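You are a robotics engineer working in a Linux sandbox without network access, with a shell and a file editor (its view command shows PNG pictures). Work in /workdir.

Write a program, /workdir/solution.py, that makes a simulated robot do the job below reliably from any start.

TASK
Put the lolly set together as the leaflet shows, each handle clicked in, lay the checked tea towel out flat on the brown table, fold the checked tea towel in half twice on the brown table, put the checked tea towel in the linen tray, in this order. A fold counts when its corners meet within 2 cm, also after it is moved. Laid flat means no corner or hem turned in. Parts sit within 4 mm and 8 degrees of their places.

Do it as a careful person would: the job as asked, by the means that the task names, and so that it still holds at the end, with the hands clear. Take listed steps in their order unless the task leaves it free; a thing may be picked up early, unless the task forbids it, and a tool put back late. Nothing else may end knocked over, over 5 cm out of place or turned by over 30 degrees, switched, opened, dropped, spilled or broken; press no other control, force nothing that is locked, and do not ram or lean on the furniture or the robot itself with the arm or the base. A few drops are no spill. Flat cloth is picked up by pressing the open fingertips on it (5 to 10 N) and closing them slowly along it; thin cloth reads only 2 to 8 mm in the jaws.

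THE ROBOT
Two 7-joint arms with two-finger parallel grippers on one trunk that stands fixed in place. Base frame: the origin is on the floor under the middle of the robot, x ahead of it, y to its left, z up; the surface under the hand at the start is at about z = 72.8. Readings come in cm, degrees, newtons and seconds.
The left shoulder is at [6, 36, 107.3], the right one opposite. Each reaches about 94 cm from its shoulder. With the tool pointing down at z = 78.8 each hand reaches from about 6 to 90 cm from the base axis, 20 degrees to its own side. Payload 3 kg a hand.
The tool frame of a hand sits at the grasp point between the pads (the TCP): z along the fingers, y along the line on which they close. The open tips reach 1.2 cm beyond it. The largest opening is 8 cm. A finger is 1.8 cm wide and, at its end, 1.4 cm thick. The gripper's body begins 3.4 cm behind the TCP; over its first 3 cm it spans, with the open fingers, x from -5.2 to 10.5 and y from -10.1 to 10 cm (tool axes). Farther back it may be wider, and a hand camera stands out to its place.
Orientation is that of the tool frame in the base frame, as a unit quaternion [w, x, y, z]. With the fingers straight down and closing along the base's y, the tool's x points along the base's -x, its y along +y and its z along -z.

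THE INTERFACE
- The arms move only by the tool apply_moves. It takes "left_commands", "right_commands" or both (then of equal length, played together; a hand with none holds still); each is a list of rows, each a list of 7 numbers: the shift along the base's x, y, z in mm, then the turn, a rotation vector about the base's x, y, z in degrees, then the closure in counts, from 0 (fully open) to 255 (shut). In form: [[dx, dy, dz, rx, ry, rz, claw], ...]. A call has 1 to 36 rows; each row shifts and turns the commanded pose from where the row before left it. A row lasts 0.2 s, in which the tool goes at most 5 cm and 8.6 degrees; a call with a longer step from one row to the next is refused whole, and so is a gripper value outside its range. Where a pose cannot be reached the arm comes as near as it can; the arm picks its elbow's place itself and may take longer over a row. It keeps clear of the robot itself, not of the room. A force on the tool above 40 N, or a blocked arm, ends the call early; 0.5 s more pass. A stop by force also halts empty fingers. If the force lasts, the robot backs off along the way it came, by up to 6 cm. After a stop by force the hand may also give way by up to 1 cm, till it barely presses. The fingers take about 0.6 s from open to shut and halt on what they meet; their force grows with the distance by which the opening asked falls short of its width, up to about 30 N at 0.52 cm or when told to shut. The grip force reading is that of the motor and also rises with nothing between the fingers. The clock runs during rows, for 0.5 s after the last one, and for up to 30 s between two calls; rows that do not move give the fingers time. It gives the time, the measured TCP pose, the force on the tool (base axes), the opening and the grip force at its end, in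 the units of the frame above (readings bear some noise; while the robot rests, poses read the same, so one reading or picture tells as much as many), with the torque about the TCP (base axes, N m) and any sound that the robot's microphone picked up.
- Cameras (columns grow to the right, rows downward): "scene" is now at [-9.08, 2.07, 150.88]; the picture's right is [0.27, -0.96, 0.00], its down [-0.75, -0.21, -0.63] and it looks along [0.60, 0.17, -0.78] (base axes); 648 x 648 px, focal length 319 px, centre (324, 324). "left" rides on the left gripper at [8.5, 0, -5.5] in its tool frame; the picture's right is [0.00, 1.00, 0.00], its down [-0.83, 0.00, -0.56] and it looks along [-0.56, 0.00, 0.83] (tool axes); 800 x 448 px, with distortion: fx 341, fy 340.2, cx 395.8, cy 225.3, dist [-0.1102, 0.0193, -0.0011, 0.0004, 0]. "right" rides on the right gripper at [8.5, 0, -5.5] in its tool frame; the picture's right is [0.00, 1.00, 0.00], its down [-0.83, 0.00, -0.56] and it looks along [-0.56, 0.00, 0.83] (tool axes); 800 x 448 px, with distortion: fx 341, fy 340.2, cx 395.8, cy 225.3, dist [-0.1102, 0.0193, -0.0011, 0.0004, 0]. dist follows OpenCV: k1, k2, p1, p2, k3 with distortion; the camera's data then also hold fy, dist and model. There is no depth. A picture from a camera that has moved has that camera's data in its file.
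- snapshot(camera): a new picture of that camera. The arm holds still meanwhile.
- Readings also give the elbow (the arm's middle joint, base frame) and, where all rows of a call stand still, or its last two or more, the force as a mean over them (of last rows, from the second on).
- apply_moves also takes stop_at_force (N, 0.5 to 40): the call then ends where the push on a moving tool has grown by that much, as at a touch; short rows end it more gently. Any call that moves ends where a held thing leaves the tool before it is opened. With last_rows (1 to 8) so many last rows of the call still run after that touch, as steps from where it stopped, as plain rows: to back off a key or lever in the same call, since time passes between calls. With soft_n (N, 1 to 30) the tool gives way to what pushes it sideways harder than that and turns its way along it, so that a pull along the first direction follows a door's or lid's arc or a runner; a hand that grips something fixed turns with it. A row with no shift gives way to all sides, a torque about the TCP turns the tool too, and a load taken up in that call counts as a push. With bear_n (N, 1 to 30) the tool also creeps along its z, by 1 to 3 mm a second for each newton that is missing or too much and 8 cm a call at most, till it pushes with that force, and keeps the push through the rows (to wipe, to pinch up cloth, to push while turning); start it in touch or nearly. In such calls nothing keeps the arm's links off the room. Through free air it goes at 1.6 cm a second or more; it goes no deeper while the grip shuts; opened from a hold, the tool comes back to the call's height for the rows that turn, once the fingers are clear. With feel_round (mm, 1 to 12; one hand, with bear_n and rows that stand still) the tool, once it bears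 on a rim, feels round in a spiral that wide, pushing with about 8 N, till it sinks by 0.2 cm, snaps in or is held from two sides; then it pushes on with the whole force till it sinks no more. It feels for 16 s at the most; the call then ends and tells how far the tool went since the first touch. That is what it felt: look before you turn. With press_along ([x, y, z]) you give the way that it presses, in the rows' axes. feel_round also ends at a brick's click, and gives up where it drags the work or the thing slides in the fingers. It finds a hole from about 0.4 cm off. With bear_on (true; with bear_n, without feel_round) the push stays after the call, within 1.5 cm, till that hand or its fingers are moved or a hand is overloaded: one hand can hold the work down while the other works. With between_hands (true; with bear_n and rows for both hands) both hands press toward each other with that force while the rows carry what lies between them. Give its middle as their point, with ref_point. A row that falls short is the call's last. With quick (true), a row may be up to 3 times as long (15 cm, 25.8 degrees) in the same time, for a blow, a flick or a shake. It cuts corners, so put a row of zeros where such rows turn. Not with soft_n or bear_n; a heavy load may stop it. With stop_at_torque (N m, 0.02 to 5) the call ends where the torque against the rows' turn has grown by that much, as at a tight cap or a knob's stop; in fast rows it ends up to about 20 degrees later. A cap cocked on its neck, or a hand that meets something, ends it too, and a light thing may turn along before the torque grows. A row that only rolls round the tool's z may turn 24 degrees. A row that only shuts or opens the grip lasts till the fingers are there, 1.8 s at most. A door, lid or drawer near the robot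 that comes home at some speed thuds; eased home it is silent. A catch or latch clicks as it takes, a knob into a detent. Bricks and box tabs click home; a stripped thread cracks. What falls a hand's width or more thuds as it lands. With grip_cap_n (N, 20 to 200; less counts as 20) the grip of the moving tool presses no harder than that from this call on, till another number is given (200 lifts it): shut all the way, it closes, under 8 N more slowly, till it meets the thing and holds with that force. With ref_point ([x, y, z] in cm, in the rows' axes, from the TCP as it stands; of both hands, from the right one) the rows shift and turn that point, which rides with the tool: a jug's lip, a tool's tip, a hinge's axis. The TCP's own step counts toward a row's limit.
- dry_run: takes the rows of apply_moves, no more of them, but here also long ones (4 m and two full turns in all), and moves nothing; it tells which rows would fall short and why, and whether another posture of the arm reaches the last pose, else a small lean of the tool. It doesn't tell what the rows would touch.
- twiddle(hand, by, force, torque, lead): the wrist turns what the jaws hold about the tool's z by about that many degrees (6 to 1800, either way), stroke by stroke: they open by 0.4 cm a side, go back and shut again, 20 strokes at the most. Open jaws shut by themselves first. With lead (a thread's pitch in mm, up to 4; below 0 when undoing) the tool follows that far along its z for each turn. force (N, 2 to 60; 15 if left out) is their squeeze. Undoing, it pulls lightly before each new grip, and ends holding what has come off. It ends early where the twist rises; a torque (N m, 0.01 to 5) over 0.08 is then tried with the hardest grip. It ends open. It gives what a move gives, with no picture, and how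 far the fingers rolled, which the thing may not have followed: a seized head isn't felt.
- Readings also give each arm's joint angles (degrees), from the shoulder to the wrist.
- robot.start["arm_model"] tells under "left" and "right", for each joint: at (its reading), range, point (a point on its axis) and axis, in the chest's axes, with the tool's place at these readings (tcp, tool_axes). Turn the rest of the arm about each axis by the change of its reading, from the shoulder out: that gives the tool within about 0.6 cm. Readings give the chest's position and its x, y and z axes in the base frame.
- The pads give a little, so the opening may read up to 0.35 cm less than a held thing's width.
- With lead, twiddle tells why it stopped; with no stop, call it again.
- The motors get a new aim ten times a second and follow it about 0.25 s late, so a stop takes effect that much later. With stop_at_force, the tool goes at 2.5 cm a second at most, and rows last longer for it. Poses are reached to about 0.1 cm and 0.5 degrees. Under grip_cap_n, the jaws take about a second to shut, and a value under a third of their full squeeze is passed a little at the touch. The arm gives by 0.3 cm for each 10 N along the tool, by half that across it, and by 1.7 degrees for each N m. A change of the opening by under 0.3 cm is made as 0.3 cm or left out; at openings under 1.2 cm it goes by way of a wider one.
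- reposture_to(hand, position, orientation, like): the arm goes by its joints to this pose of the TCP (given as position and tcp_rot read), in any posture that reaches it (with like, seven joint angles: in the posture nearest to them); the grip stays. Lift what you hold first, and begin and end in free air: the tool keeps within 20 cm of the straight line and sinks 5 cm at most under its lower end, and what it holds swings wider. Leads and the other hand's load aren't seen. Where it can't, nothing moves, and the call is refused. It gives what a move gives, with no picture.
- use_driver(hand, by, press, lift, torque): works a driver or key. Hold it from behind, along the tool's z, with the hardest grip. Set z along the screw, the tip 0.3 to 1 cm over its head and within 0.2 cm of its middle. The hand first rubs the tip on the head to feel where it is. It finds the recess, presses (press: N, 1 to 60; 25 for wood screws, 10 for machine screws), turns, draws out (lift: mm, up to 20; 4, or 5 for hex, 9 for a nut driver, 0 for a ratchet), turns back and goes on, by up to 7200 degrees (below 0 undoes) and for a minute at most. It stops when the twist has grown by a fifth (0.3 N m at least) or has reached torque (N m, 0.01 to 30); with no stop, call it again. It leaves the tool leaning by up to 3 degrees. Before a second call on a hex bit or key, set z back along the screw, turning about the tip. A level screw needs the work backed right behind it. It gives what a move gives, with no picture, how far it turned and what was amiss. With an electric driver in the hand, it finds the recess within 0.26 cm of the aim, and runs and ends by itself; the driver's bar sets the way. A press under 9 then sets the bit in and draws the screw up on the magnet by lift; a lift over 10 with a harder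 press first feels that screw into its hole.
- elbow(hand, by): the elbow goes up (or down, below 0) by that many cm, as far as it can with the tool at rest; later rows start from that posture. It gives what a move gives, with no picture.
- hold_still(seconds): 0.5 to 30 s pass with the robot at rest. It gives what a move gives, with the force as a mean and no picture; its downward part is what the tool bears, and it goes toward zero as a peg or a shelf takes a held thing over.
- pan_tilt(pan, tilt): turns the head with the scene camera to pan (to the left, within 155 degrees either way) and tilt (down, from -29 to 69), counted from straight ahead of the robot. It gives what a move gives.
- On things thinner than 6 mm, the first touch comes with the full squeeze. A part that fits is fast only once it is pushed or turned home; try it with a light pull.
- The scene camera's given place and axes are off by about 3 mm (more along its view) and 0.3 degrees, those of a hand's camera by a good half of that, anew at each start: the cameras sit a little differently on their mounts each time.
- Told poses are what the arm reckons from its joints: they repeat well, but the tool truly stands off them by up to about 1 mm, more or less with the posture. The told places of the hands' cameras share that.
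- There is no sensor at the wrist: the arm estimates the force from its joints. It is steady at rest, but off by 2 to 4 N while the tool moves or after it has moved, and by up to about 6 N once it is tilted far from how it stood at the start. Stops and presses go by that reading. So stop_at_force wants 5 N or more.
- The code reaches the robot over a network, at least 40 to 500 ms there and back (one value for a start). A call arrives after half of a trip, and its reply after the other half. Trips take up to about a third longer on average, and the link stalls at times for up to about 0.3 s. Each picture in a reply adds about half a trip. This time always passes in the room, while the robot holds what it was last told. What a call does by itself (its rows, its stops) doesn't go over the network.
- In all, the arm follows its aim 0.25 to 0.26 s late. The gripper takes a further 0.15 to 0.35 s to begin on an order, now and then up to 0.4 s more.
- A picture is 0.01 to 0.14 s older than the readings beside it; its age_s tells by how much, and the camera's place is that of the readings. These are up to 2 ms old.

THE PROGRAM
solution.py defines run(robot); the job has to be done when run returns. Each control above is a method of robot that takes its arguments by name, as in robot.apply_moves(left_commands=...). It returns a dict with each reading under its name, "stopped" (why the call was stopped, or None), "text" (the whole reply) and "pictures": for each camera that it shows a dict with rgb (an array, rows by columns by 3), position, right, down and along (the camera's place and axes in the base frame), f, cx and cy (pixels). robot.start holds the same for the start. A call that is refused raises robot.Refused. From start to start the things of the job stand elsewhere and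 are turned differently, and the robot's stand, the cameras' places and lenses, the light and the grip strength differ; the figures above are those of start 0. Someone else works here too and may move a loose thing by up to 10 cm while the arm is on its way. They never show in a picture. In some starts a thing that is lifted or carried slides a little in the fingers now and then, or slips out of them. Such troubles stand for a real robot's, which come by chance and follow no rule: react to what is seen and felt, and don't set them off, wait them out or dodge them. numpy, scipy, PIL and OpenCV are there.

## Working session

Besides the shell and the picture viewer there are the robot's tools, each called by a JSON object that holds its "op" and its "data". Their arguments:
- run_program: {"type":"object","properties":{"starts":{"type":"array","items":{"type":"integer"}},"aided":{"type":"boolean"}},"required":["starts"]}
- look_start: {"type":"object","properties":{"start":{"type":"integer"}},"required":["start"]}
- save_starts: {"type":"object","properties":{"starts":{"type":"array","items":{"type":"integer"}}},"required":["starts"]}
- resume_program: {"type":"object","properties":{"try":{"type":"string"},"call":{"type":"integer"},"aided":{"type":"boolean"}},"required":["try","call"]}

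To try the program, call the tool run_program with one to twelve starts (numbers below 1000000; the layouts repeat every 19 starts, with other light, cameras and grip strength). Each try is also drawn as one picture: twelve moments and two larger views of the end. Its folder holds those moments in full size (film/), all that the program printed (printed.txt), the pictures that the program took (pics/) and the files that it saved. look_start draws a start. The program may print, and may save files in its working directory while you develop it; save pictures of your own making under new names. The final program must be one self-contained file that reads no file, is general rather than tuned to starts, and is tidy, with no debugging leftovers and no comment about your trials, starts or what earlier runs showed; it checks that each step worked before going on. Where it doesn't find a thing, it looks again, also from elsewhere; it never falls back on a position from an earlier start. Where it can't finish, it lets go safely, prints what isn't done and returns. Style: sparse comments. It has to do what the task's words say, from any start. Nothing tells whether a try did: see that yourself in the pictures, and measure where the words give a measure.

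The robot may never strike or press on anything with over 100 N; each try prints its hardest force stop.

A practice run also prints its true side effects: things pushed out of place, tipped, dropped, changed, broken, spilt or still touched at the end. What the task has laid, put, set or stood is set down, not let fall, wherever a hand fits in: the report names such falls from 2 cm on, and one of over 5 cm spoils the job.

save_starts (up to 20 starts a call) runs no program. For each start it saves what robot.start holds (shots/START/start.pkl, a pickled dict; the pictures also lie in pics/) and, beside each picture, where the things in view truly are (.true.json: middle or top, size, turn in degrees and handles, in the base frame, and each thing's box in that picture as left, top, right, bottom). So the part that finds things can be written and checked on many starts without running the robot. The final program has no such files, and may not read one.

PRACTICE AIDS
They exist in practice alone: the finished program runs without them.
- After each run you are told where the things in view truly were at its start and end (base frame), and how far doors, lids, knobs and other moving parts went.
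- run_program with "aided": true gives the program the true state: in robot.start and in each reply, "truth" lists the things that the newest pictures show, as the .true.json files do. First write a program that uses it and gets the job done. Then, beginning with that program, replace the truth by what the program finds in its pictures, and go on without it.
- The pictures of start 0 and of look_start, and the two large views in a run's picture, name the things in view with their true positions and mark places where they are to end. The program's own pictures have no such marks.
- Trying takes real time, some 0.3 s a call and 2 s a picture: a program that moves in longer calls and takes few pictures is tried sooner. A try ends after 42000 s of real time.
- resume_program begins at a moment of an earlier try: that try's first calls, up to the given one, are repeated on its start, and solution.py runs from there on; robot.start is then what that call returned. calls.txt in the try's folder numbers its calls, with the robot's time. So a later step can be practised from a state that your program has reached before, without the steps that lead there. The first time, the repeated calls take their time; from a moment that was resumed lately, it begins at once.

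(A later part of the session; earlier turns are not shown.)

```bash
cd /workdir && cat src/32_towel.py
```

```text
# ---------------------------------------------------------------- handling the towel

class Stance:
    """How a hand stands on the towel to pinch up a ridge."""

    def __init__(self, cost, tool, joints, turn):
        self.cost, self.tool, self.joints, self.turn = cost, tool, joints, turn


def heeled(tool, way):
    """The tool tipped by a degree, so that its rear finger stands lower."""
    return frame(tool[:3, 3], Rotation.from_rotvec(np.cross(way, Z), degrees=True).as_matrix() @ tool[:3, :3])


class Towel:
    """Moves of the hands on the towel, about a clear site on the table.

    A grip is a spot, the way that the pinched ridge runs from it and the opening of the jaws.
    """

    TURNS, LEANS = (0, 180), {0: 0.0, 12: 0.3, 24: 0.6, 35: 0.9}

    def __init__(self, room):
        self.room, self.rig, self.held = room, room.rig, room.pinched
        self.site = room.towel_site()
        self.edge = -(inverse(room.table.pose) @ self.site)[0, 3]
        self.centre = float(np.clip(-self.site[1, 3], -8, 8))

    def near(self):
        """How far ahead the near hem is to lie, so that the hands still get at the far one."""
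        def cost(near):
            grips = self.hem_grips(apply(self.site, CORNERS + (near + SHORT / 2 + 1.5) * X))
            return self.pinch_plan(grips)[0] + self.crowding(near) - near / 4

        return min(np.linspace(self.edge - 0.7, max(self.edge + 3, -2 - SHORT / 2), 5), key=cost)

    def crowding(self, near, left=0.0):
        """The cost of the things that would stand close to the open towel."""
        sheet = Thing(SHEET, self.site @ frame((near + SHORT / 2 + 0.5, left, 0)))
        return sum(max(4 - sheet.distance(thing.skin).min(), 0) ** 2 for thing in self.room.things()) / 3

    @property
    def apart(self):
        return norm(self.tips("left") - self.tips("right"))

    @property
    def pull(self):
        return (self.rig.force("right") - self.rig.force("left")) @ self.way(0, 1) / 2

    def at(self, ahead, left, height=0.0):
        return apply(self.site, [ahead, left, height])

    def way(self, ahead, left):
        return self.site[:3, :3] @ unit([ahead, left, 0])

    def tips(self, hand):
        return backed(self.rig.pose(hand), -TIP)[:3, 3]

    def abreast(self, side, ahead, height, leans=0.0, width=0.0, span=10.5):
        """Both tools along a side of the towel: a frame in the middle of that side, with its x into the cloth."""
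        return {h: backed(side @ frame((ahead, SIDE[h] * span, height), rot(Y, -lean)) @ down(width / 2 * X, -90 * SIDE[h]), TIP)
                for h, lean in zip(HANDS, np.broadcast_to(leans, 2))}

    def leans_on(self, side):
        """The cost of setting both hands on a side, and how far each leans to let the other arm pass."""
        leans, choices = (0, 10, -10, 20, -20), {}
        for hand, arm in self.rig.arms.items():
            tools = [self.abreast(side, 4.6, 4, lean)[hand] for lean in leans]
            choices[hand] = [Stance(abs(lean) / 30, tool, q, lean) for lean, tool, q, slack in zip(leans, tools, *arm.solve(tools)) if slack > 8]
        cost, plan = self.together(choices)
        return cost, [plan[hand].turn if plan else 0 for hand in HANDS]

    def overview(self):
        self.room.park()
        for turn in (0, 25, -25):
            self.rig.turn_head(bearing(self.at(9, 0)) + turn, 50)
            picture = self.rig.look("scene")
            self.room.heap = find_heap(picture, self.room.table)
            with contextlib.suppress(Failure):
                return Outline(self.room, picture)
        raise Failure("the towel is not on the table")

    def lies_open(self, outline):
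        return outline.area > 0.58 * LONG * SHORT and angle_between(outline.sheet()[1][2], self.way(1, 1)) < 35

    def close_view(self, hand, target, inward, distance, height=0.2):
        stances = self.stances(hand, target + 2 * inward, inward, 6.0)
        yaw = bearing(inward) + (stances[0].turn if stances else 0)
        pictures = self.room.look_at(hand, target + 0.2 * distance * heading(yaw), distance, [yaw], lean=-18)
        if not pictures:
            raise Failure(f"the {hand} camera cannot be brought over the towel")
        return Outline(self.room, pictures[0], height)

    def stances(self, hand, spot, ridge, width, *motions):
        room, arm = self.room, self.rig.arms[hand]
        options = [(turn, sign * lean) for turn in self.TURNS for lean in self.LEANS for sign in (1, -1) if lean or sign > 0]
        tools = [backed(down(spot, bearing(ridge) + turn, lean), TIP) for turn, lean in options]
        tools = [shifted(tool, (room.z - fingers(tool, width)[0].lowest) * Z) for tool in tools]
        joints, slack = arm.solve(tools)
        for motion in (*motions, *(frame(6 * Z) @ motion for motion in (np.eye(4), *motions[-1:]))):
            slack = np.minimum(slack, arm.solve(motion @ tools, joints)[1])
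        points, found = room.obstacles(), []
        for (turn, lean), tool, q, spare in zip(options, tools, joints, slack):
            if spare > 4:
                parts = [part for motion in (np.eye(4), *motions) for part in hand_parts(motion @ tool, width)]
                free = min(clearance(parts, points), room.arm_room(hand, q, points), parts[-1].lowest - room.z - 1)
                cost = self.LEANS[abs(lean)] + abs(turn) / 900 + abs(wrap(turn, 180)) / 30 + max(20 - spare, 0) / 20
                found.append(Stance(cost + tightness(free, 1.0), tool, q, turn))
        return sorted((s for s in found if s.cost < np.inf), key=lambda s: s.cost)

    def together(self, choices):
        """The cost of the stances, one for each hand, that go together best, and those stances."""
        best = np.inf, None
        for stances in itertools.product(*choices.values()):
            cost, plan = sum(s.cost for s in stances), dict(zip(choices, stances))
            if cost < best[0]:
                cost += tightness(self.room.room_between({h: plan[h].joints if h in plan else self.rig.joints(h) for h in HANDS}), 4.0)
                best = min(best, (cost, plan), key=lambda b: b[0])
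        return best

    def pinch_plan(self, grips):
        return self.together({hand: self.stances(hand, *grip) for hand, grip in grips.items()})

    def touch(self, plan, widths):
        room, rig = self.room, self.rig
        if not plan:
            raise Failure("the hands cannot get at the towel")
        rig.asked.update(zip(plan, widths))
        room.travel({h: shifted(s.tool, 5 * Z) for h, s in plan.items()}, {h: s.joints for h, s in plan.items()})
        rig.move_both({h: shifted(s.tool, 1.3 * Z) for h, s in plan.items()}, speed=0.5, settle=0, stop_at_force=7)
        for hand, stance in plan.items():
            rig.probe(hand, shifted(stance.tool, -0.6 * Z), 0.16, 6)

    def pinch(self, grips, across=np.zeros(3), plan=None):
        """Pinches up ridges. Given the way across from the left hand, only the outer fingers move, and the cloth between them rests."""
        rig, plan = self.rig, plan or self.pinch_plan(grips)[1]
        for hand, stance in (plan or {}).items():
            stance.tool = heeled(stance.tool, SIDE[hand] * across)
        self.touch(plan, [grip[2] for grip in grips.values()])
        touched = np.array([rig.place(h)[2] - s.tool[2, 3] for h, s in plan.items()])  #D
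        self.work_on_cloth(plan, 0.0, across)
        rig.move_both({hand: shifted(rig.pose(hand), 0.8 * Z) for hand in plan})
        log("pinch", *plan, "w", np.array([g[2] for g in grips.values()]), "touch", touched, "lean", [(round(angle_between(s.tool[:3, 2], -Z)), s.turn) for s in plan.values()], [rig.opening(h) for h in plan])  #D
        self.held.update({hand: stance.turn for hand, stance in plan.items()})
        self.check_holds()

    def pinch_sides(self, grips, across=np.zeros(3), plan=None):
        """Pinches the flat towel with both hands; if either gets no thin ridge, it is smoothed out again."""
        try:
            self.pinch(grips, across, plan)
        except Failure:
            if max(self.tips(hand)[2] for hand in HANDS) > self.room.z + 2:
                raise
        if len(self.held) == 2 and max(map(self.rig.opening, HANDS)) < 0.9:
            return True
        log("MISSED")  #D
        self.held.clear()
        self.rig.move_both({hand: shifted(self.rig.pose(hand), -0.7 * Z) for hand in HANDS}, speed=0.3)
        self.work_on_cloth(HANDS, RIDGE + 1, across)
        self.lift_off()
        return False

    def work_on_cloth(self, hands, width, across):
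        """Brings the jaws slowly to an opening while they bear on the cloth; the arms go a row behind them."""
        rig, rows = self.rig, {hand: [] for hand in hands}
        count = int(2 * max(abs(rig.asked[hand] - width) for hand in hands)) + 2
        for hand in hands:
            widths = np.pad(np.linspace(rig.asked[hand], width, count), (4, 2), "edge")
            for step, rig.asked[hand] in zip(np.diff(widths), widths[2:]):
                rows[hand].append(rig.row(hand, -step / 2 * SIDE[hand] * across))
        if rig.send(rows, bear_n=6, press_along=[0, 0, -1]):
            log("   SPIKE", rig.state["stopped"][:80])  #D
            rig.grip(hands, width)

    def check_holds(self):
        lost = [hand for hand in self.held if self.rig.opening(hand) < 0.06]
        for hand in lost:
            del self.held[hand]
        if lost:
            self.rig.grip(lost, 3.0)
            raise Failure(f"the towel is not in the {lost[0]} hand")

    def holds(self, hand, point, ridge, last):
        """Stances that bring the fingertips to a point, those first in which the tool leans and turns least."""
        room, arm = self.room, self.rig.arms[hand]
        wished = down(point, bearing(ridge) + last.turn)
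        hinge = np.cross(point - arm.shoulder, Z)
        turns = np.array(list(itertools.product((0, 12, 25, 40, 55, 70, -15, -30, -45), (0, 25, -25, 55, -55, 95, -95, 140, -140))))
        tools = [backed(frame(point, rot(hinge, tilt) @ rot(Z, spin) @ wished[:3, :3]), TIP) for tilt, spin in turns]
        tools = [shifted(t, max(0.0, point[2] - min(f.lowest for f in fingers(t, 1.0))) * Z) for t in tools]
        joints, slack = arm.solve(tools, last.joints)
        if (slack > 3).mean() < 0.2:
            joints, slack = arm.solve(tools)
        costs = np.abs(turns) @ [1, 1.2] + 2 * np.maximum(16 - slack, 0) + np.maximum(np.abs(joints - last.joints).max(1) - 110, 0)
        points = room.obstacles()
        for k in np.argsort(costs):
            parts = hand_parts(tools[k], 1.0)
            if slack[k] > 3 and min(clearance(parts, points), room.arm_room(hand, joints[k], points), parts[-1].lowest - room.z) > 0.3:
                yield Stance(costs[k] / 40, tools[k], joints[k], last.turn)

    def track(self, ways, plan):
        """Costs and stances along ways, whose stops are points for the fingertips with the way that the pinched ridge is to run."""
        for stops in zip(*ways.values()):
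            last = plan
            for count in (9, 36):
                cost, plan = self.together({h: itertools.islice(self.holds(h, *stop, last[h]), count) for h, stop in zip(ways, stops)})
                if cost < 2.5:
                    break
            if plan is None:
                raise Failure("the arms cannot take the towel where it should go")
            yield cost, plan

    def carry(self, ways, speed=3.0, smooth=6, **options):
        """Takes the towel along; if an arm falls short, it changes its posture and goes on."""
        rig = self.rig
        for within in (0.5, 1.0, 2.0):
            rig.relax(ways)
            track = list(self.track(ways, {h: Stance(0, rig.pose(h), rig.joints(h), self.held[h]) for h in ways}))
            goals = {hand: [plan[hand].tool for _, plan in track] for hand in ways}
            stopped = rig.move_both(goals, speed=speed, smooth=smooth, **options)
            self.check_holds()
            if stopped and options or all(rig.is_at(hand, poses[-1], within) for hand, poses in goals.items()):
                return
            self.room.check(stopped, {})
            reached = np.argmin(sum(norm([point for point, _ in way] - self.tips(hand)) for hand, way in ways.items()))
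            log("  SHORT", reached, len(track), *(np.round(gap(rig.pose(h), g[-1]), 1) for h, g in goals.items()), *(rig.joints(h).round() for h in ways), extra(rig)[-130:])  #D
            ways = {hand: way[reached:] for hand, way in ways.items()}
            rig.unwind(ways)
        raise Failure("the arms fall short with the towel")

    def release(self, hands, width=6.0):
        hands = list(hands)
        self.rig.grip(hands, width, wait=3)
        for hand in hands:
            self.held.pop(hand, None)
        self.room.go({hand: shifted(backed(self.rig.pose(hand), 2), 4 * Z) for hand in hands}, speed=1.5)

    def lift_off(self):
        self.rig.move_both({hand: shifted(self.rig.pose(hand), 5 * Z) for hand in HANDS}, speed=1.5)

    def put_down(self):
        """Lowers onto the table whatever the hands still hold of the towel."""
        rig = self.rig
        for attempt in range(4):
            with contextlib.suppress(Failure):
                self.check_holds()
                if attempt and len(self.held) == 2:
                    cramped = max(HANDS, key=lambda h: abs(rig.joints(h)[4]))
                    rig.grip(cramped, 6.0)
                    del self.held[cramped]
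                if self.held:
                    self.room.park(set(HANDS) - set(self.held))
                    spots = {h: self.at(4, -8 + 9 * SIDE[h] * (len(self.held) - 1)) for h in self.held}
                    for hand in self.held if attempt > 1 else ():
                        self.held[hand] = 0
                        rig.break_out(hand, down(spots[hand] + 45 * Z, -90 * SIDE[hand]), 3.0)
                    self.carry({h: [(spot + height * Z, self.way(0, -SIDE[h])) for height in (max(self.tips(h)[2] - self.room.z, 38), 4)]
                                for h, spot in spots.items()}, speed=2.0)
                break
        if self.held:
            self.release(self.held)

    def hem_grips(self, corners, insets=(0, 0)):
        """Grips beside the corners of the far hem."""
        axes = midway(*corners[:2])[:3, :3]
        return {h: (end - axes @ [NIP, SIDE[h] * (RIDGE / 2 + 1.35 + inset), 0], -axes[:, 0], RIDGE)
                for h, end, inset in zip(HANDS, corners, insets)}

    def tauten(self, most):
        """Draws the held hem straight without stretching it; returns half the distance that the hands are to keep."""
        pulls = [self.pull]  #D
        for goal in np.arange(most, self.apart + 0.3, -1.2)[::-1]:
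            self.rig.move_both({h: shifted(self.rig.pose(h), (goal - self.apart) / 2 * self.way(0, SIDE[h])) for h in HANDS}, settle=2)
            pulls.append(self.pull)  #D
            if self.pull > 4.5:
                break
        log("   taut", self.apart, np.round(pulls, 1))  #D
        return self.apart / 2 - max(self.pull - 1.5, 0) / 8

    def middle_grips(self, corners, width, depth):
        """Both ways to give the hands the middles of two opposite sides."""
        ends = (corners[::2] + corners[1::2]) / 2
        line = unit(ends[1] - ends[0])
        grips = [(ends[0] + depth * line, line, width), (ends[1] - depth * line, -line, width)]
        return [dict(zip(HANDS, order)) for order in (grips, grips[::-1])]

    def close_ups(self, corners, height=0.2):
        """Looks closely at the corners, two with each hand; returns for each its outline and where its hems meet."""
        self.room.park()
        grips = min(self.middle_grips(corners, 6.0, 0.0), key=lambda g: self.pinch_plan(g)[0])
        found, outlines, inwards = corners.copy(), [None] * 4, inwards_of(corners)
        for hand, (middle, line, _) in grips.items():
            self.room.park([OTHER[hand]])
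            outline = self.close_view(hand, middle, line, 0.55 * norm(corners[0] - corners[1]), height)
            for k in np.argsort(norm(corners - middle))[:2]:
                outlines[k] = outline
                with contextlib.suppress(Failure):
                    found[k] = outline.square(outline.corner_like(corners[k], inwards[k], 6.0).tip, inwards[k])
        true(self, f"measured {' '.join('%.1f,%.1f' % tuple(p[:2]) for p in apply(inverse(self.site), found))} sides {sides_of(found)} lacks {np.array([-o.reach(*c) for o, *c in zip(outlines, found, inwards)])} |")  #D
        return outlines, found


class Spreading(Towel):
    """Lets gravity find the corners, then lays the towel down by one long edge."""

    TURNS = 0, 20, -20, 35, -35

    def spread(self, afresh):
        """Returns the corners of the towel once it lies flat."""
        outline = self.overview()
        if self.lies_open(outline) and not afresh:
            self.take_near_hem(outline)
        else:
            self.unfold(outline)
        half = self.hang()
        for _ in range(3):
            self.turn_over(half)
            half = self.hang()
            if 2 * half > LONG - 5:
                self.lay_out(half)
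                return Flattening(self.room).flatten()
        raise Failure("a corner of the towel stays tucked in")

    def take_near_hem(self, outline):
        ends, inwards = outline.sheet()
        true(self, f"OVER {outline.area / (LONG * SHORT):.2f} {sides_of(ends)} |", None)  #D
        if not self.lies_open(outline):
            raise Failure("the towel has not opened out")
        for hand, k in zip(HANDS, (3, 2)):
            self.take_corner(hand, ends[k], inwards[k], 10.0)

    def take_corner(self, hand, tip, inward, within):
        for depth in (1.6, 2.0, 2.6):
            outline = self.close_view(hand, tip, inward, 18 + within)
            corner = outline.corner_like(tip, inward, within)
            true(self, f"corner {hand} {apply(inverse(self.site), corner.tip)[:2]} {bearing(corner.inward):.0f} angle {corner.angle:.0f} off {norm(corner.tip - tip):.1f} |", None)  #D
            spot, width = outline.span(corner, depth)
            others = set(self.held)
            try:
                return self.pinch({hand: (spot, corner.inward, min(width + 1.2, OPEN))})
            except Failure:
                if set(self.held) != others:
                    raise
                tip, inward = corner.tip, corner.inward
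                self.room.go({hand: self.room.raised(self.rig.pose(hand), 7)})
        raise Failure(f"the {hand} hand gets no hold of the towel")

    def unfold(self, outline):
        hand = self.take_any(outline)
        for turn in range(9):
            at_corner = turn > 0 or self.rig.opening(hand) < 0.28
            length = self.take_lowest(hand)
            hand = OTHER[hand]
            if at_corner and length > 45 and self.stretch() > DIAGONAL - 7:
                hand, corner = self.show_flaps()
                self.release([hand])
                return self.take_corner(hand, corner.tip, corner.inward, 7.0)
        raise Failure("the towel does not come open")

    def take_any(self, outline):
        plans = [(self.pinch_plan({hand: (c.tip + 2 * c.inward, c.inward, OPEN)})[0] + abs(c.angle - 80) / 60, hand, c)
                 for c in outline.corners(150) for hand in HANDS]
        for _, hand, corner in sorted((plan for plan in plans if plan[0] < np.inf), key=lambda plan: plan[0])[:3]:
            with contextlib.suppress(Failure):
                self.room.park([OTHER[hand]])
                self.take_corner(hand, corner.tip, corner.inward, 7.0)
                return hand
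        self.room.park()
        grips = min(({hand: (outline.points.mean(0), heading(turn), RIDGE)} for hand in HANDS for turn in (0, 60, 120)),
                    key=lambda g: self.pinch_plan(g)[0])
        self.pinch(grips)
        return next(iter(grips))

    def take_lowest(self, hand):
        """Hangs the towel from one hand, trails its lowest corner on the table and takes that with the other.

        Returns how long the towel hung down.
        """
        other, side = OTHER[hand], SIDE[hand]
        inward = self.way(0, -side)
        if other in self.held:
            self.carry({h: [(self.at(0, self.centre + 14 * SIDE[h], 20 if h == hand else 10), self.way(0, -SIDE[h]))] for h in HANDS})
            self.release([other])
        self.room.park([other])
        feet = [self.at(0, self.centre + side * left) for left in range(-14, 12, 2)]
        foot = next((f for f in feet if self.rig.arms[hand].span(f) < 80), feet[-1])
        self.carry({hand: [(at_height(self.rig.place(hand), self.room.z + 36), inward), (foot + (DIAGONAL + 3) * Z, inward)]})
        length = self.hanging_length(hand)
        true(self, f"hang {length:.1f} |", None)  #D
        self.carry({hand: [(foot - way * inward + max(length + height, 14) * Z, inward)
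                           for way, height in ((0, 1), (28, -13), (42, -24))]}, speed=2.2)
        self.rig.unwind([hand])
        rim = Outline(self.room, self.rig.look("scene")).points
        self.take_corner(other, rim[np.argmax(rim @ inward)], -inward, 8.0)
        return length

    def hanging_length(self, hand):
        picture, top, drops = self.rig.look("scene"), self.tips(hand), np.arange(0, DIAGONAL - 3, 0.5)
        pixels = picture.project(top - drops[:, None, None] * Z + np.arange(-12, 12.1, 0.5)[:, None] * unit(np.cross(top - picture.eye, Z)))
        stripes = picture.inside(pixels, 2) & (sample(colour_map(picture, "check"), pixels) > 0.5)
        towel = stripes & largest(morph(stripes, cv2.MORPH_DILATE, 5), stripes + 0.001)
        return drops[towel.any(1)].max(initial=SHORT / 2) + 2

    def diagonal(self, *stops):
        return {h: [(self.at(ahead, self.centre / 2 + SIDE[h] * half, height), self.way(0, -SIDE[h])) for ahead, half, height in stops]
                for h in HANDS}

    def stretch(self):
        """Pulls the towel taut between the hands; returns their distance."""
        half = min(self.apart / 2, 21)
        self.carry(self.diagonal((0, half - 2, 28), (13, half, 37)))
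        for _ in range(3):
            self.carry(self.diagonal((13, DIAGONAL / 2 - 2.5, 35)), stop_at_force=9)
            if not self.rig.state["stopped"] or self.pull > 2.5:
                break
        log("stretch", 2 * half, self.apart, self.pull, bool(self.rig.state["stopped"]))  #D
        return self.apart

    def show_flaps(self):
        """Draws the free corners of the diagonally held towel over the table's rim; returns the hand next to the upper one, and that corner."""
        self.carry(self.diagonal((self.edge - 6, 27.5, 35)), speed=2.0)
        self.rig.rest(1.5)
        self.carry(self.diagonal((self.edge - 6, 27.5, 20)), speed=2.0, smooth=2)
        self.carry(self.diagonal((self.edge + 25, 27, 13), (self.edge + 31, 25.5, 7)), speed=2.0, smooth=3)
        outline = Outline(self.room, self.rig.look("scene"))
        upper = self.upper_flap(outline)
        for hand in (upper, OTHER[upper]):
            with contextlib.suppress(Failure):
                return hand, outline.corner_like(self.at(self.edge + 5, self.centre / 2 + 12 * SIDE[hand]), self.way(1, 0), 14.0)
        raise Failure("the towel shows no free corner")

    def upper_flap(self, outline):
        """Tells the upper flap by the slant of the stripes beyond the notch between the two free corners."""
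        lanes = np.array([[self.at(self.edge + ahead, self.centre / 2 + left) for ahead in range(1, 25)] for left in range(-18, 19)])
        starts = np.cumprod(~outline.covers(lanes[:, :-1]), axis=1).sum(1)
        k = np.argmax(starts - np.maximum(np.minimum.accumulate(starts), np.minimum.accumulate(starts[::-1])[::-1])
                      - np.abs(np.arange(-18, 19)) / 8)
        notch = lanes[k, starts[k]]
        slant = wrap(outline.weave(notch + 7 * self.way(1, 0), 7) - bearing(self.way(1, 0)), 90)
        true(self, f"flaps {slant:.0f} |", None)  #D
        return "right" if slant < 0 else "left"

    def long_edge(self, half, *stops, slant=1):
        return {h: [(self.at(ahead, SIDE[h] * half, height), self.way(slant, -SIDE[h])) for ahead, height in stops] for h in HANDS}

    def hang(self):
        """Hangs the towel from its long edge; returns half the distance of the hands."""
        self.carry(self.long_edge(min(self.apart / 2, 19.7), (-3, 25), (4, SHORT + 3)))
        return self.tauten(LONG - 2.4)

    def turn_over(self, half):
        """Draws the hanging towel onto the table over the rim and takes its other two corners, which a pinch cures of curling."""
        near = max(self.near, self.edge + 3) + 1
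        self.carry(self.long_edge(half, (self.edge + 4, SHORT + 3), (self.edge - 5, SHORT + 3), slant=0), smooth=4)
        self.rig.rest(1.5)
        self.carry(self.long_edge(half - 0.2, (self.edge - 5, 22), slant=0), speed=2.0, smooth=2)
        self.carry(self.long_edge(half - 0.2, (self.edge + 14, 11), (near + SHORT - 3.5, 4), slant=0), speed=2.2, smooth=3)
        self.release(HANDS)
        self.take_near_hem(self.overview())

    def lay_out(self, half):
        """Draws the hanging towel onto the site from behind, at first so flatly that its hem trails."""
        self.carry(self.long_edge(half, (20, SHORT + 2), (22, SHORT)), smooth=3)
        self.rig.rest(1.5)
        true(self, "EDGE")  #D
        self.carry(self.long_edge(half - 0.1, (18, SHORT - 2.2), (-6, SHORT - 8), (self.near + 2, 17), (self.near, 0.6)), speed=3.5, smooth=2)
        self.release(HANDS)
```

```bash
cd /workdir && cat src/30_cloth.py src/36_stow.py src/90_run.py src/01_dev.py src/95_dev.py
```

```text
# ---------------------------------------------------------------- seeing the towel

def sides_of(corners):
    return norm(np.roll(corners, -1, 0) - corners)


def inwards_of(corners):
    return unit(unit(np.roll(corners, 1, 0) - corners) + unit(np.roll(corners, -1, 0) - corners))


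class Corner:
    def __init__(self, tip, inward, angle):
        self.tip, self.inward, self.angle = tip, inward, angle


class Outline:
    """The towel's rim as a picture shows it on the table, anticlockwise in even steps."""

    STEP = 0.25

    def __init__(self, room, picture, height=0.2):
        self.plan = plan = Plan(room.table.pose, (-3, 66), (-62, 62), 0.2)
        points = plan.points + height * Z
        pixels = picture.project(points)
        seen = picture.inside(pixels, 2) & (picture.depth(points) > 0)
        seen &= sample(room.hidden(picture).astype(np.uint8), pixels, cv2.INTER_NEAREST) == 0
        stripes, grey, redness = (sample(colour_map(picture, colour), pixels) for colour in ("check", "cloth", "redness"))
        cloth = seen & (np.maximum(grey, stripes) > 0.5)
        cloth &= sample(shadow(picture, room.things(room.tray), 3).astype(np.uint8), pixels, cv2.INTER_NEAREST) == 0
        checked = morph(morph(cloth & (stripes > 0.5), cv2.MORPH_CLOSE, 9), cv2.MORPH_OPEN, 12)
        if picture.camera in HANDS and checked.any():
            # The table's sheen is grey too, but redder than the white squares.
            redder = redness - np.percentile(redness[checked], 88)
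            cloth &= (redder < 0.12) & ~morph(cloth & (redder > 0.035) & ~checked, cv2.MORPH_OPEN, 3)
        cloth = morph(cloth, cv2.MORPH_OPEN, 1)
        self.mask = ndimage.binary_fill_holes(largest(cloth, stripes + 0.01))
        self.area = float(self.mask.sum() * plan.cell ** 2)
        if self.area < 2 or self.area > 60 and stripes[self.mask].mean() < 0.02:
            raise Failure("the towel is not to be seen")
        self.shade = np.log(sample(picture.rgb[..., 0], pixels) + 8.0, dtype=np.float32)
        self.hems = plan.points[self.mask & morph(morph(seen & ~cloth, cv2.MORPH_OPEN, 5), cv2.MORPH_DILATE, 1)]
        rim = cv2.findContours(self.mask.astype(np.uint8), cv2.RETR_EXTERNAL, cv2.CHAIN_APPROX_NONE)[0][0][::-1, 0]
        rim = ndimage.gaussian_filter1d(rim.astype(float), 1.0, axis=0, mode="wrap")
        way = np.concatenate([[0], np.cumsum(norm(np.diff(rim, axis=0)))]) * plan.cell
        rim = np.column_stack([np.interp(np.arange(0, way[-1], self.STEP), way, c) for c in rim.T])
        self.points = plan.place(rim)
        self.sure = sample(ndimage.binary_erosion(seen, iterations=3).astype(np.uint8), rim, cv2.INTER_NEAREST) > 0

    def covers(self, points):
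        return sample(self.mask.astype(np.uint8), self.plan.cells(points), cv2.INTER_NEAREST) > 0

    def corners(self, blunt=130):
        """The tips of the rim, with the way into the cloth and the angle between the edges."""
        reach = int(5 / self.STEP)
        ahead, behind = (unit(sum(np.roll(self.points, -side * k, 0) - self.points for k in range(2, reach, 2)))
                         for side in (1, -1))
        angles = np.degrees(np.arctan2(np.cross(ahead, behind)[:, 2], (ahead * behind).sum(1))) % 360
        tips = (angles == ndimage.minimum_filter1d(angles, reach, mode="wrap")) & (angles < blunt)
        tips &= ndimage.minimum_filter1d(self.sure, reach + 1, mode="wrap")
        return [Corner(self.points[k], rot(Z, angles[k] / 2) @ ahead[k], angles[k]) for k in np.flatnonzero(tips)]

    def weave(self, spot, radius):
        """The direction of the stripes round a spot, as a bearing between -45 and 45."""
        near = (norm(self.plan.points - spot) < radius) & morph(self.mask, cv2.MORPH_ERODE, 3)
        offsets, turns = self.plan.points[near] - spot, np.arange(0, 180, 3)
        if len(offsets) < 100:
            raise Failure("the towel does not lie where it was drawn")
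        shades = (self.shade[near] - self.shade[near].mean()) * np.cos(norm(offsets) / radius * np.pi / 2)
        phases = 2j * np.pi * offsets @ np.array([heading(turn) for turn in turns]).T
        strength = np.max([np.abs(shades @ np.exp(phases / period)) for period in (3.2, 3.6, 4.0, 4.4)], axis=0)
        return np.degrees(np.angle(strength ** 4 @ np.exp(4j * np.radians(turns)))) / 4

    def sheet(self):
        """The corners of the open towel, the far ones first, and the ways from them into the cloth."""
        middle, turn, length, width = rectangle(self.points)
        bounds = apply(frame(middle, rot(Z, wrap(turn - 90, 180))), np.sign(CORNERS) * [width, length, 0] / 2)
        tips = np.argmin(self.points @ inwards_of(bounds).T, axis=0)
        return np.where(self.sure[tips, None], self.points[tips], bounds), inwards_of(bounds)

    def corner_like(self, tip, inward, within):
        """The corner that best matches the expected one."""
        near = [c for c in self.corners(150) if norm(c.tip - tip) < within and angle_between(c.inward, inward) < 75]
        if not near:
            raise Failure("a corner of the towel is not where it should be")
        return min(near, key=lambda c: (c.tip - tip) @ inward + 0.5 * norm(c.tip - tip) + max(c.angle - 95, 0) / 15)

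    def square(self, tip, inward):
        """Where the hems of a corner meet when they are drawn straight on, whatever becomes of the tip itself."""
        local = (self.hems - tip) @ np.column_stack([inward, np.cross(Z, inward), Z])
        local = local[(np.abs(norm(local) - 8.5) < 4) & (local[:, 0] > 0)]
        sides, fits = [local[side * local[:, 1] > 1] for side in (1, -1)], []
        if min(map(len, sides)) < 8:
            return tip
        for turn in range(-24, 25, 2):
            normals = np.array([heading(turn - 45), heading(turn + 45)])
            offsets = [np.median(side @ normal) for side, normal in zip(sides, normals)]
            misfit = sum(np.minimum(np.abs(s @ n - o), 0.5).mean() for s, n, o in zip(sides, normals, offsets))
            fits.append((misfit, (np.array(offsets) - 0.1) @ normals))
        misfit, meeting = min(fits, key=lambda f: f[0])
        return tip + rot(Z, bearing(inward)) @ meeting * (norm(meeting) < 3.5)

    def reach(self, tip, inward):
        """How far the cloth sticks out beyond a point near one of its corners."""
        return float(np.max((tip - self.hems[norm(self.hems - tip) < 4]) @ inward, initial=-4))

    def bluntness(self, tip, inward):
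        """How much is cut off the right angle that the cloth makes near a tip."""
        local = (self.points[norm(self.points - tip) < 6] - tip) @ np.column_stack([inward, np.cross(Z, inward)])
        if len(local) == 0:
            return np.inf
        return max(np.ptp(local[local[:, 0] < local[:, 0].min() + depth, 1]) / 2 - depth for depth in (0.5, 1.0, 1.5))

    def bound(self, tip, *ways):
        """The corner of the right angle, its sides running the given ways, that just takes in the cloth near a tip."""
        return tip - sum(self.reach(tip, way) * way for way in ways)

    def span(self, corner, depth):
        """Middle and width of the cloth across a corner, as far in as fingers at that depth reach."""
        across, steps = np.cross(Z, corner.inward), np.arange(-4, 4.01, 0.2)
        lines = corner.tip + np.linspace(0, depth + 0.9, 8)[:, None, None] * corner.inward + steps[:, None] * across
        covered = np.append(steps[self.covers(lines).any(0)], 0.0)
        return corner.tip + depth * corner.inward + across * (covered.min() + covered.max()) / 2, np.ptp(covered)


# ---------------------------------------------------------------- the tray

def locate_tray(room):
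    """Measures the tray with the left camera; if it is not where it was, the head looks for it."""
    room.park(["right"])
    for pan, least in ((40, 0.75), (25, 0.6), (55, 0.45), (40, 0.4)):
        if room.tray:
            tray = Thing(TRAY, room.tray.pose)
            views = [(picture, hiders(picture)) for picture in room.look_at("left", tray.middle, 42, [0])]
            share = fit(tray, views, (2, 2, 0, 0, 0, 5), reaches=(16, 10, 6, 4, 3))
            log("tray", tray.pose[:3, 3], bearing(tray.pose[:3, 0]), share, [(t.get("middle", t.get("top")), t.get("yaw")) for t in room.rig.robot.truth if "tray" in t["name"]])  #D
            if share > least:
                room.tray = Thing(TRAY_WALLS, tray.pose)
                return tray.pose
        room.park()
        room.rig.turn_head(pan, 50)
        room.tray = find_tray(room.rig.look("scene"), room.table) or room.tray
    raise Failure("the tray is not to be seen")


def turned_like(pose, model, turns):
    return min((pose @ frame(R=rot(Z, turn)) for turn in turns), key=lambda turned: gap(turned, model)[1])


def tray_way(room, goal):
    """The room on the straightest way along which the tray slides to the goal clear of all else, and that way."""
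    things, ahead, ways = room.obstacles(room.tray), room.table.pose[:3, 0], []
    taken = np.vstack([things[things[:, 2] < room.z + 1], room.heap])
    for bulge in (0, 3, 6, 9):
        way = [shifted(blend(room.tray.pose, goal, share), bulge * np.sin(np.pi * share) * ahead) for share in np.linspace(0, 1, 9)]
        ways.append((clearance([Thing(TRAY, pose) for pose in way[1:-1]], taken, 1.5), way))
    return max(ways, key=lambda way: way[0])


def slide_tray(room, goal):
    """Takes a wall of the tray with the left hand and slides the tray to the goal."""
    rig, arm = room.rig, room.rig.arms["left"]
    for _ in range(4):
        now = room.tray.pose
        goal = turned_like(goal, now, (0, 180))
        if gap(now, goal)[0] < 1.5 and gap(now, goal)[1] < 5:
            return
        way, options = tray_way(room, goal)[1], []
        walls = (0, 15.2), (90, 11.2), (180, 15.2), (270, 11.2)
        for (turn, reach), along, flip, lean in itertools.product(walls, (0, 5, -5), (90, -90), (0, 15, -15)):
            hold = down(rot(Z, turn) @ [reach, along, 3.2], turn + flip, lean)
            joints, slack = arm.solve([pose @ hold for pose in way])
            if slack.min() > 4 and np.abs(np.diff(joints, axis=0)).max() < 45:
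                options.append((reach / 4 + abs(along) / 5 + abs(lean) / 15 + max(25 - slack.min(), 0) / 5, hold, joints[0]))
        if not options:
            raise Failure("the tray is out of reach")
        _, hold, joints = min(options, key=lambda option: option[0])
        rig.asked["left"] = 3.2
        room.travel({"left": shifted(now @ hold, 5 * Z)}, {"left": joints})
        if not rig.probe("left", now @ hold, 0.5, 8) and rig.grip("left", 0.0, wait=2, grip_cap_n=200) > 0.15:
            log("wall", hold[:3, 3], rig.opening("left"), rig.state["left_finger_force"])  #D
            rig.move("left", [pose @ hold for pose in way[1:]], speed=1.2, turn=3.5, smooth=3)
            log("slid", rig.force("left"), rig.opening("left"), rig.state["stopped"])  #D
            room.tray.pose = rig.pose("left") @ inverse(hold)
        rig.grip("left", 3.2, wait=2)
        room.go({"left": room.raised(rig.pose("left"), 8)}, speed=2.0)
        locate_tray(room)
    raise Failure("the tray does not go where it should")


# ---------------------------------------------------------------- the job

def fold_and_stow(room, afresh):
    rim, folding = Rim(room), Folding(room)
    if room.rim is None:
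        rim.feel()
    corners = folding.check_half(folding.fold_once(Spreading(room).spread(afresh)))
    rim.draw_out(rim.fold_again(*folding.near_end(corners)))
    locate_tray(room)
    berth = rim.berth()
    errs(rim, "FOLD2")  #D
    slide_tray(room, berth @ frame(R=rot(Z, 90)))
    rim.lay_in(berth)


def put_towel_away(room):
    home, stowed = locate_tray(room), False
    room.rig.grip(HANDS, 0.0, grip_cap_n=200)
    for attempt in range(24):
        try:
            Towel(room).put_down()
            room.park()
            slide_tray(room, home)
            stowed and errs(Towel(room), "SUCCESS"); stowed &= not PAR["again"]  #D
            if stowed:
                return
            room.leeway = 0.1 * max(attempt - 5, 0)
            fold_and_stow(room, attempt % 3 == 0)
            stowed = True
            if room.leeway:
                print(f"The towel passed its checks only with {room.leeway:.1f} cm of leeway.")
        except (Failure, room.rig.robot.Refused) as trouble:
            reason = trouble
            true(Towel(room), f"TROUBLE {trouble}")  #D
    raise Failure(reason)


def do_job(room):
    room.go({h: shifted(room.rig.pose(h), [-4, 0, 10]) for h in HANDS})
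    room.park()
    room.calibrate_cameras()
    room.find_furniture()
    Assembly(room).run()
    room.park()
    dump(room, f'room{CALLS[0]}.pkl'); log("ASSEMBLED")  #D
    put_towel_away(room)


def run(robot):
    robot = Spy(robot)  #D
    room = Room(Rig(robot))
    try:
        do_job(room)
    except (Failure, robot.Refused) as trouble:
        print(f"Not done: {'' if len(room.seated) == len(SEATS) else 'the lolly set and '}the towel, as {trouble}.")
        with contextlib.suppress(Failure):
            if room.carried:
                Assembly(room).recover()
            elif room.pinched:
                Towel(room).put_down()
    with contextlib.suppress(Failure):
        room.park()
import time, pickle  #D
np.set_printoptions(precision=2, suppress=True, linewidth=220)  #D
T0, CALLS, LOGFILE = time.time(), [0, 0.0], [None]  #D
def log(*a):  #D
    print(f"[{CALLS[0]} {CALLS[1]:.1f}s {time.time() - T0:.0f}r]", *(np.round(x, 2) if isinstance(x, float) or isinstance(x, tuple) and all(isinstance(y, float) for y in x) else x for x in a), file=LOGFILE[0], flush=True)  #D
PICS, LIMIT, PAR = [0], [6000], dict(again=False)  #D
def note(kind, **k):  #D
    pickle.dump(dict(k, kind=kind, pic=PICS[0], call=CALLS[0]), open("notes.pkl", "ab"))  #D
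def extra(rig):  #D
    return " | ".join(l for l in rig.state["text"].split("\n") if not l.startswith(("left_", "right_", "chest", "head", "clock")) and "joints allow" not in l)  #D
class Spy:  #D
    def __init__(self, robot):  #D
        self.robot, self.start, self.Refused, self.truth = robot, robot.start, robot.Refused, []  #D
        LOGFILE[0] = open("log.txt", "w")  #D
    def __getattr__(self, name):  #D
        def call(**k):  #D
            CALLS[0] += 1  #D
            if time.time() - T0 > LIMIT[0]: raise TimeoutError  #D
            try: r = getattr(self.robot, name)(**k)  #D
            except self.Refused as e: CALLS[0] -= 1; log("REFUSED", name, str(e)[:160]); raise  #D
            CALLS[1] = r.get("clock", CALLS[1]) or CALLS[1]  #D
            if name == "snapshot":  #D
                PICS[0] += 1  #D
                self.truth = r.get("truth") or []  #D
            return r  #D
        return call  #D
def dump(room, name, **more):  #D
    t = lambda x: None if x is None else (x.shape.name, x.pose)  #D
    pickle.dump(dict({k: t(getattr(room, k)) for k in ("table", "tray", "leaflet", "stand", "block")}, loose=[t(x) for x in room.loose], seated={k: t(x) for k, x in room.seated.items()}, heap=room.heap, errors=room.rig.mount_errors, mounts=room.rig.mounts, start={k: v for k, v in room.rig.robot.start.items() if k not in ('pictures', 'text', 'truth')}, **more), open(name, "wb"))  #D
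def tell(rig, text, camera=None):  #D
    camera and rig.look(camera)  #D
    t = [t for t in rig.robot.truth if t["name"] == "checked tea towel"]  #D
    log(text, *(("| true", " ".join("%.1f,%.1f,%.1f" % tuple(c) for c in t[0]["own_corners"]), t[0]["lies_open"]) if t else ()))  #D
    return np.array(t[0]["own_corners"]) if t else None  #D
def true(S, tag, cam="scene"):  #D
    cam and S.rig.look(cam); t = [t for t in S.rig.robot.truth if t["name"] == "checked tea towel"]  #D
    c = np.array(t[0]["own_corners"]) if t else np.zeros((0, 3))  #D
    log(tag, " ".join("%.1f,%.1f,%.1f" % tuple(p) for p in apply(inverse(S.site), c)), t and t[0]["lies_open"], "tcp", *(np.round(apply(inverse(S.site), backed(S.rig.pose(h), -TIP)[:3, 3]), 1) for h in HANDS if h in S.held))  #D
    return np.array([at_height(p, S.room.z) for p in c])  #D
def errs(S, tag, cam="scene"):  #D
    cam and S.rig.look(cam); t = [t for t in S.rig.robot.truth if t["name"] == "checked tea towel"]  #D
    if not t: return log(tag, "unseen", [S.rig.opening(h) for h in HANDS])  #D
    c = apply(inverse(S.site), np.array(t[0]["own_corners"]))  #D
    near = ["%d%d:%.1f(%.1f,%.1f,%.1f)" % (i, j, norm(c[i] - c[j]), *(c[j] - c[i])) for i, j in itertools.combinations(range(4), 2) if norm(c[i] - c[j]) < 9]  #D
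    log(tag, " ".join("%.1f,%.1f,%.1f" % tuple(p) for p in c), *(near if len(near) < 3 else ["max %.1f" % norm(c[:, None] - c).max()]), [S.rig.opening(h) for h in HANDS])  #D


_run = run  #D
def run(robot):  #D
    import traceback  #D
    try: _run(robot)  #D
    except Exception as e: log(traceback.format_exc()); print("EXC", repr(e)[:80])  #D
```

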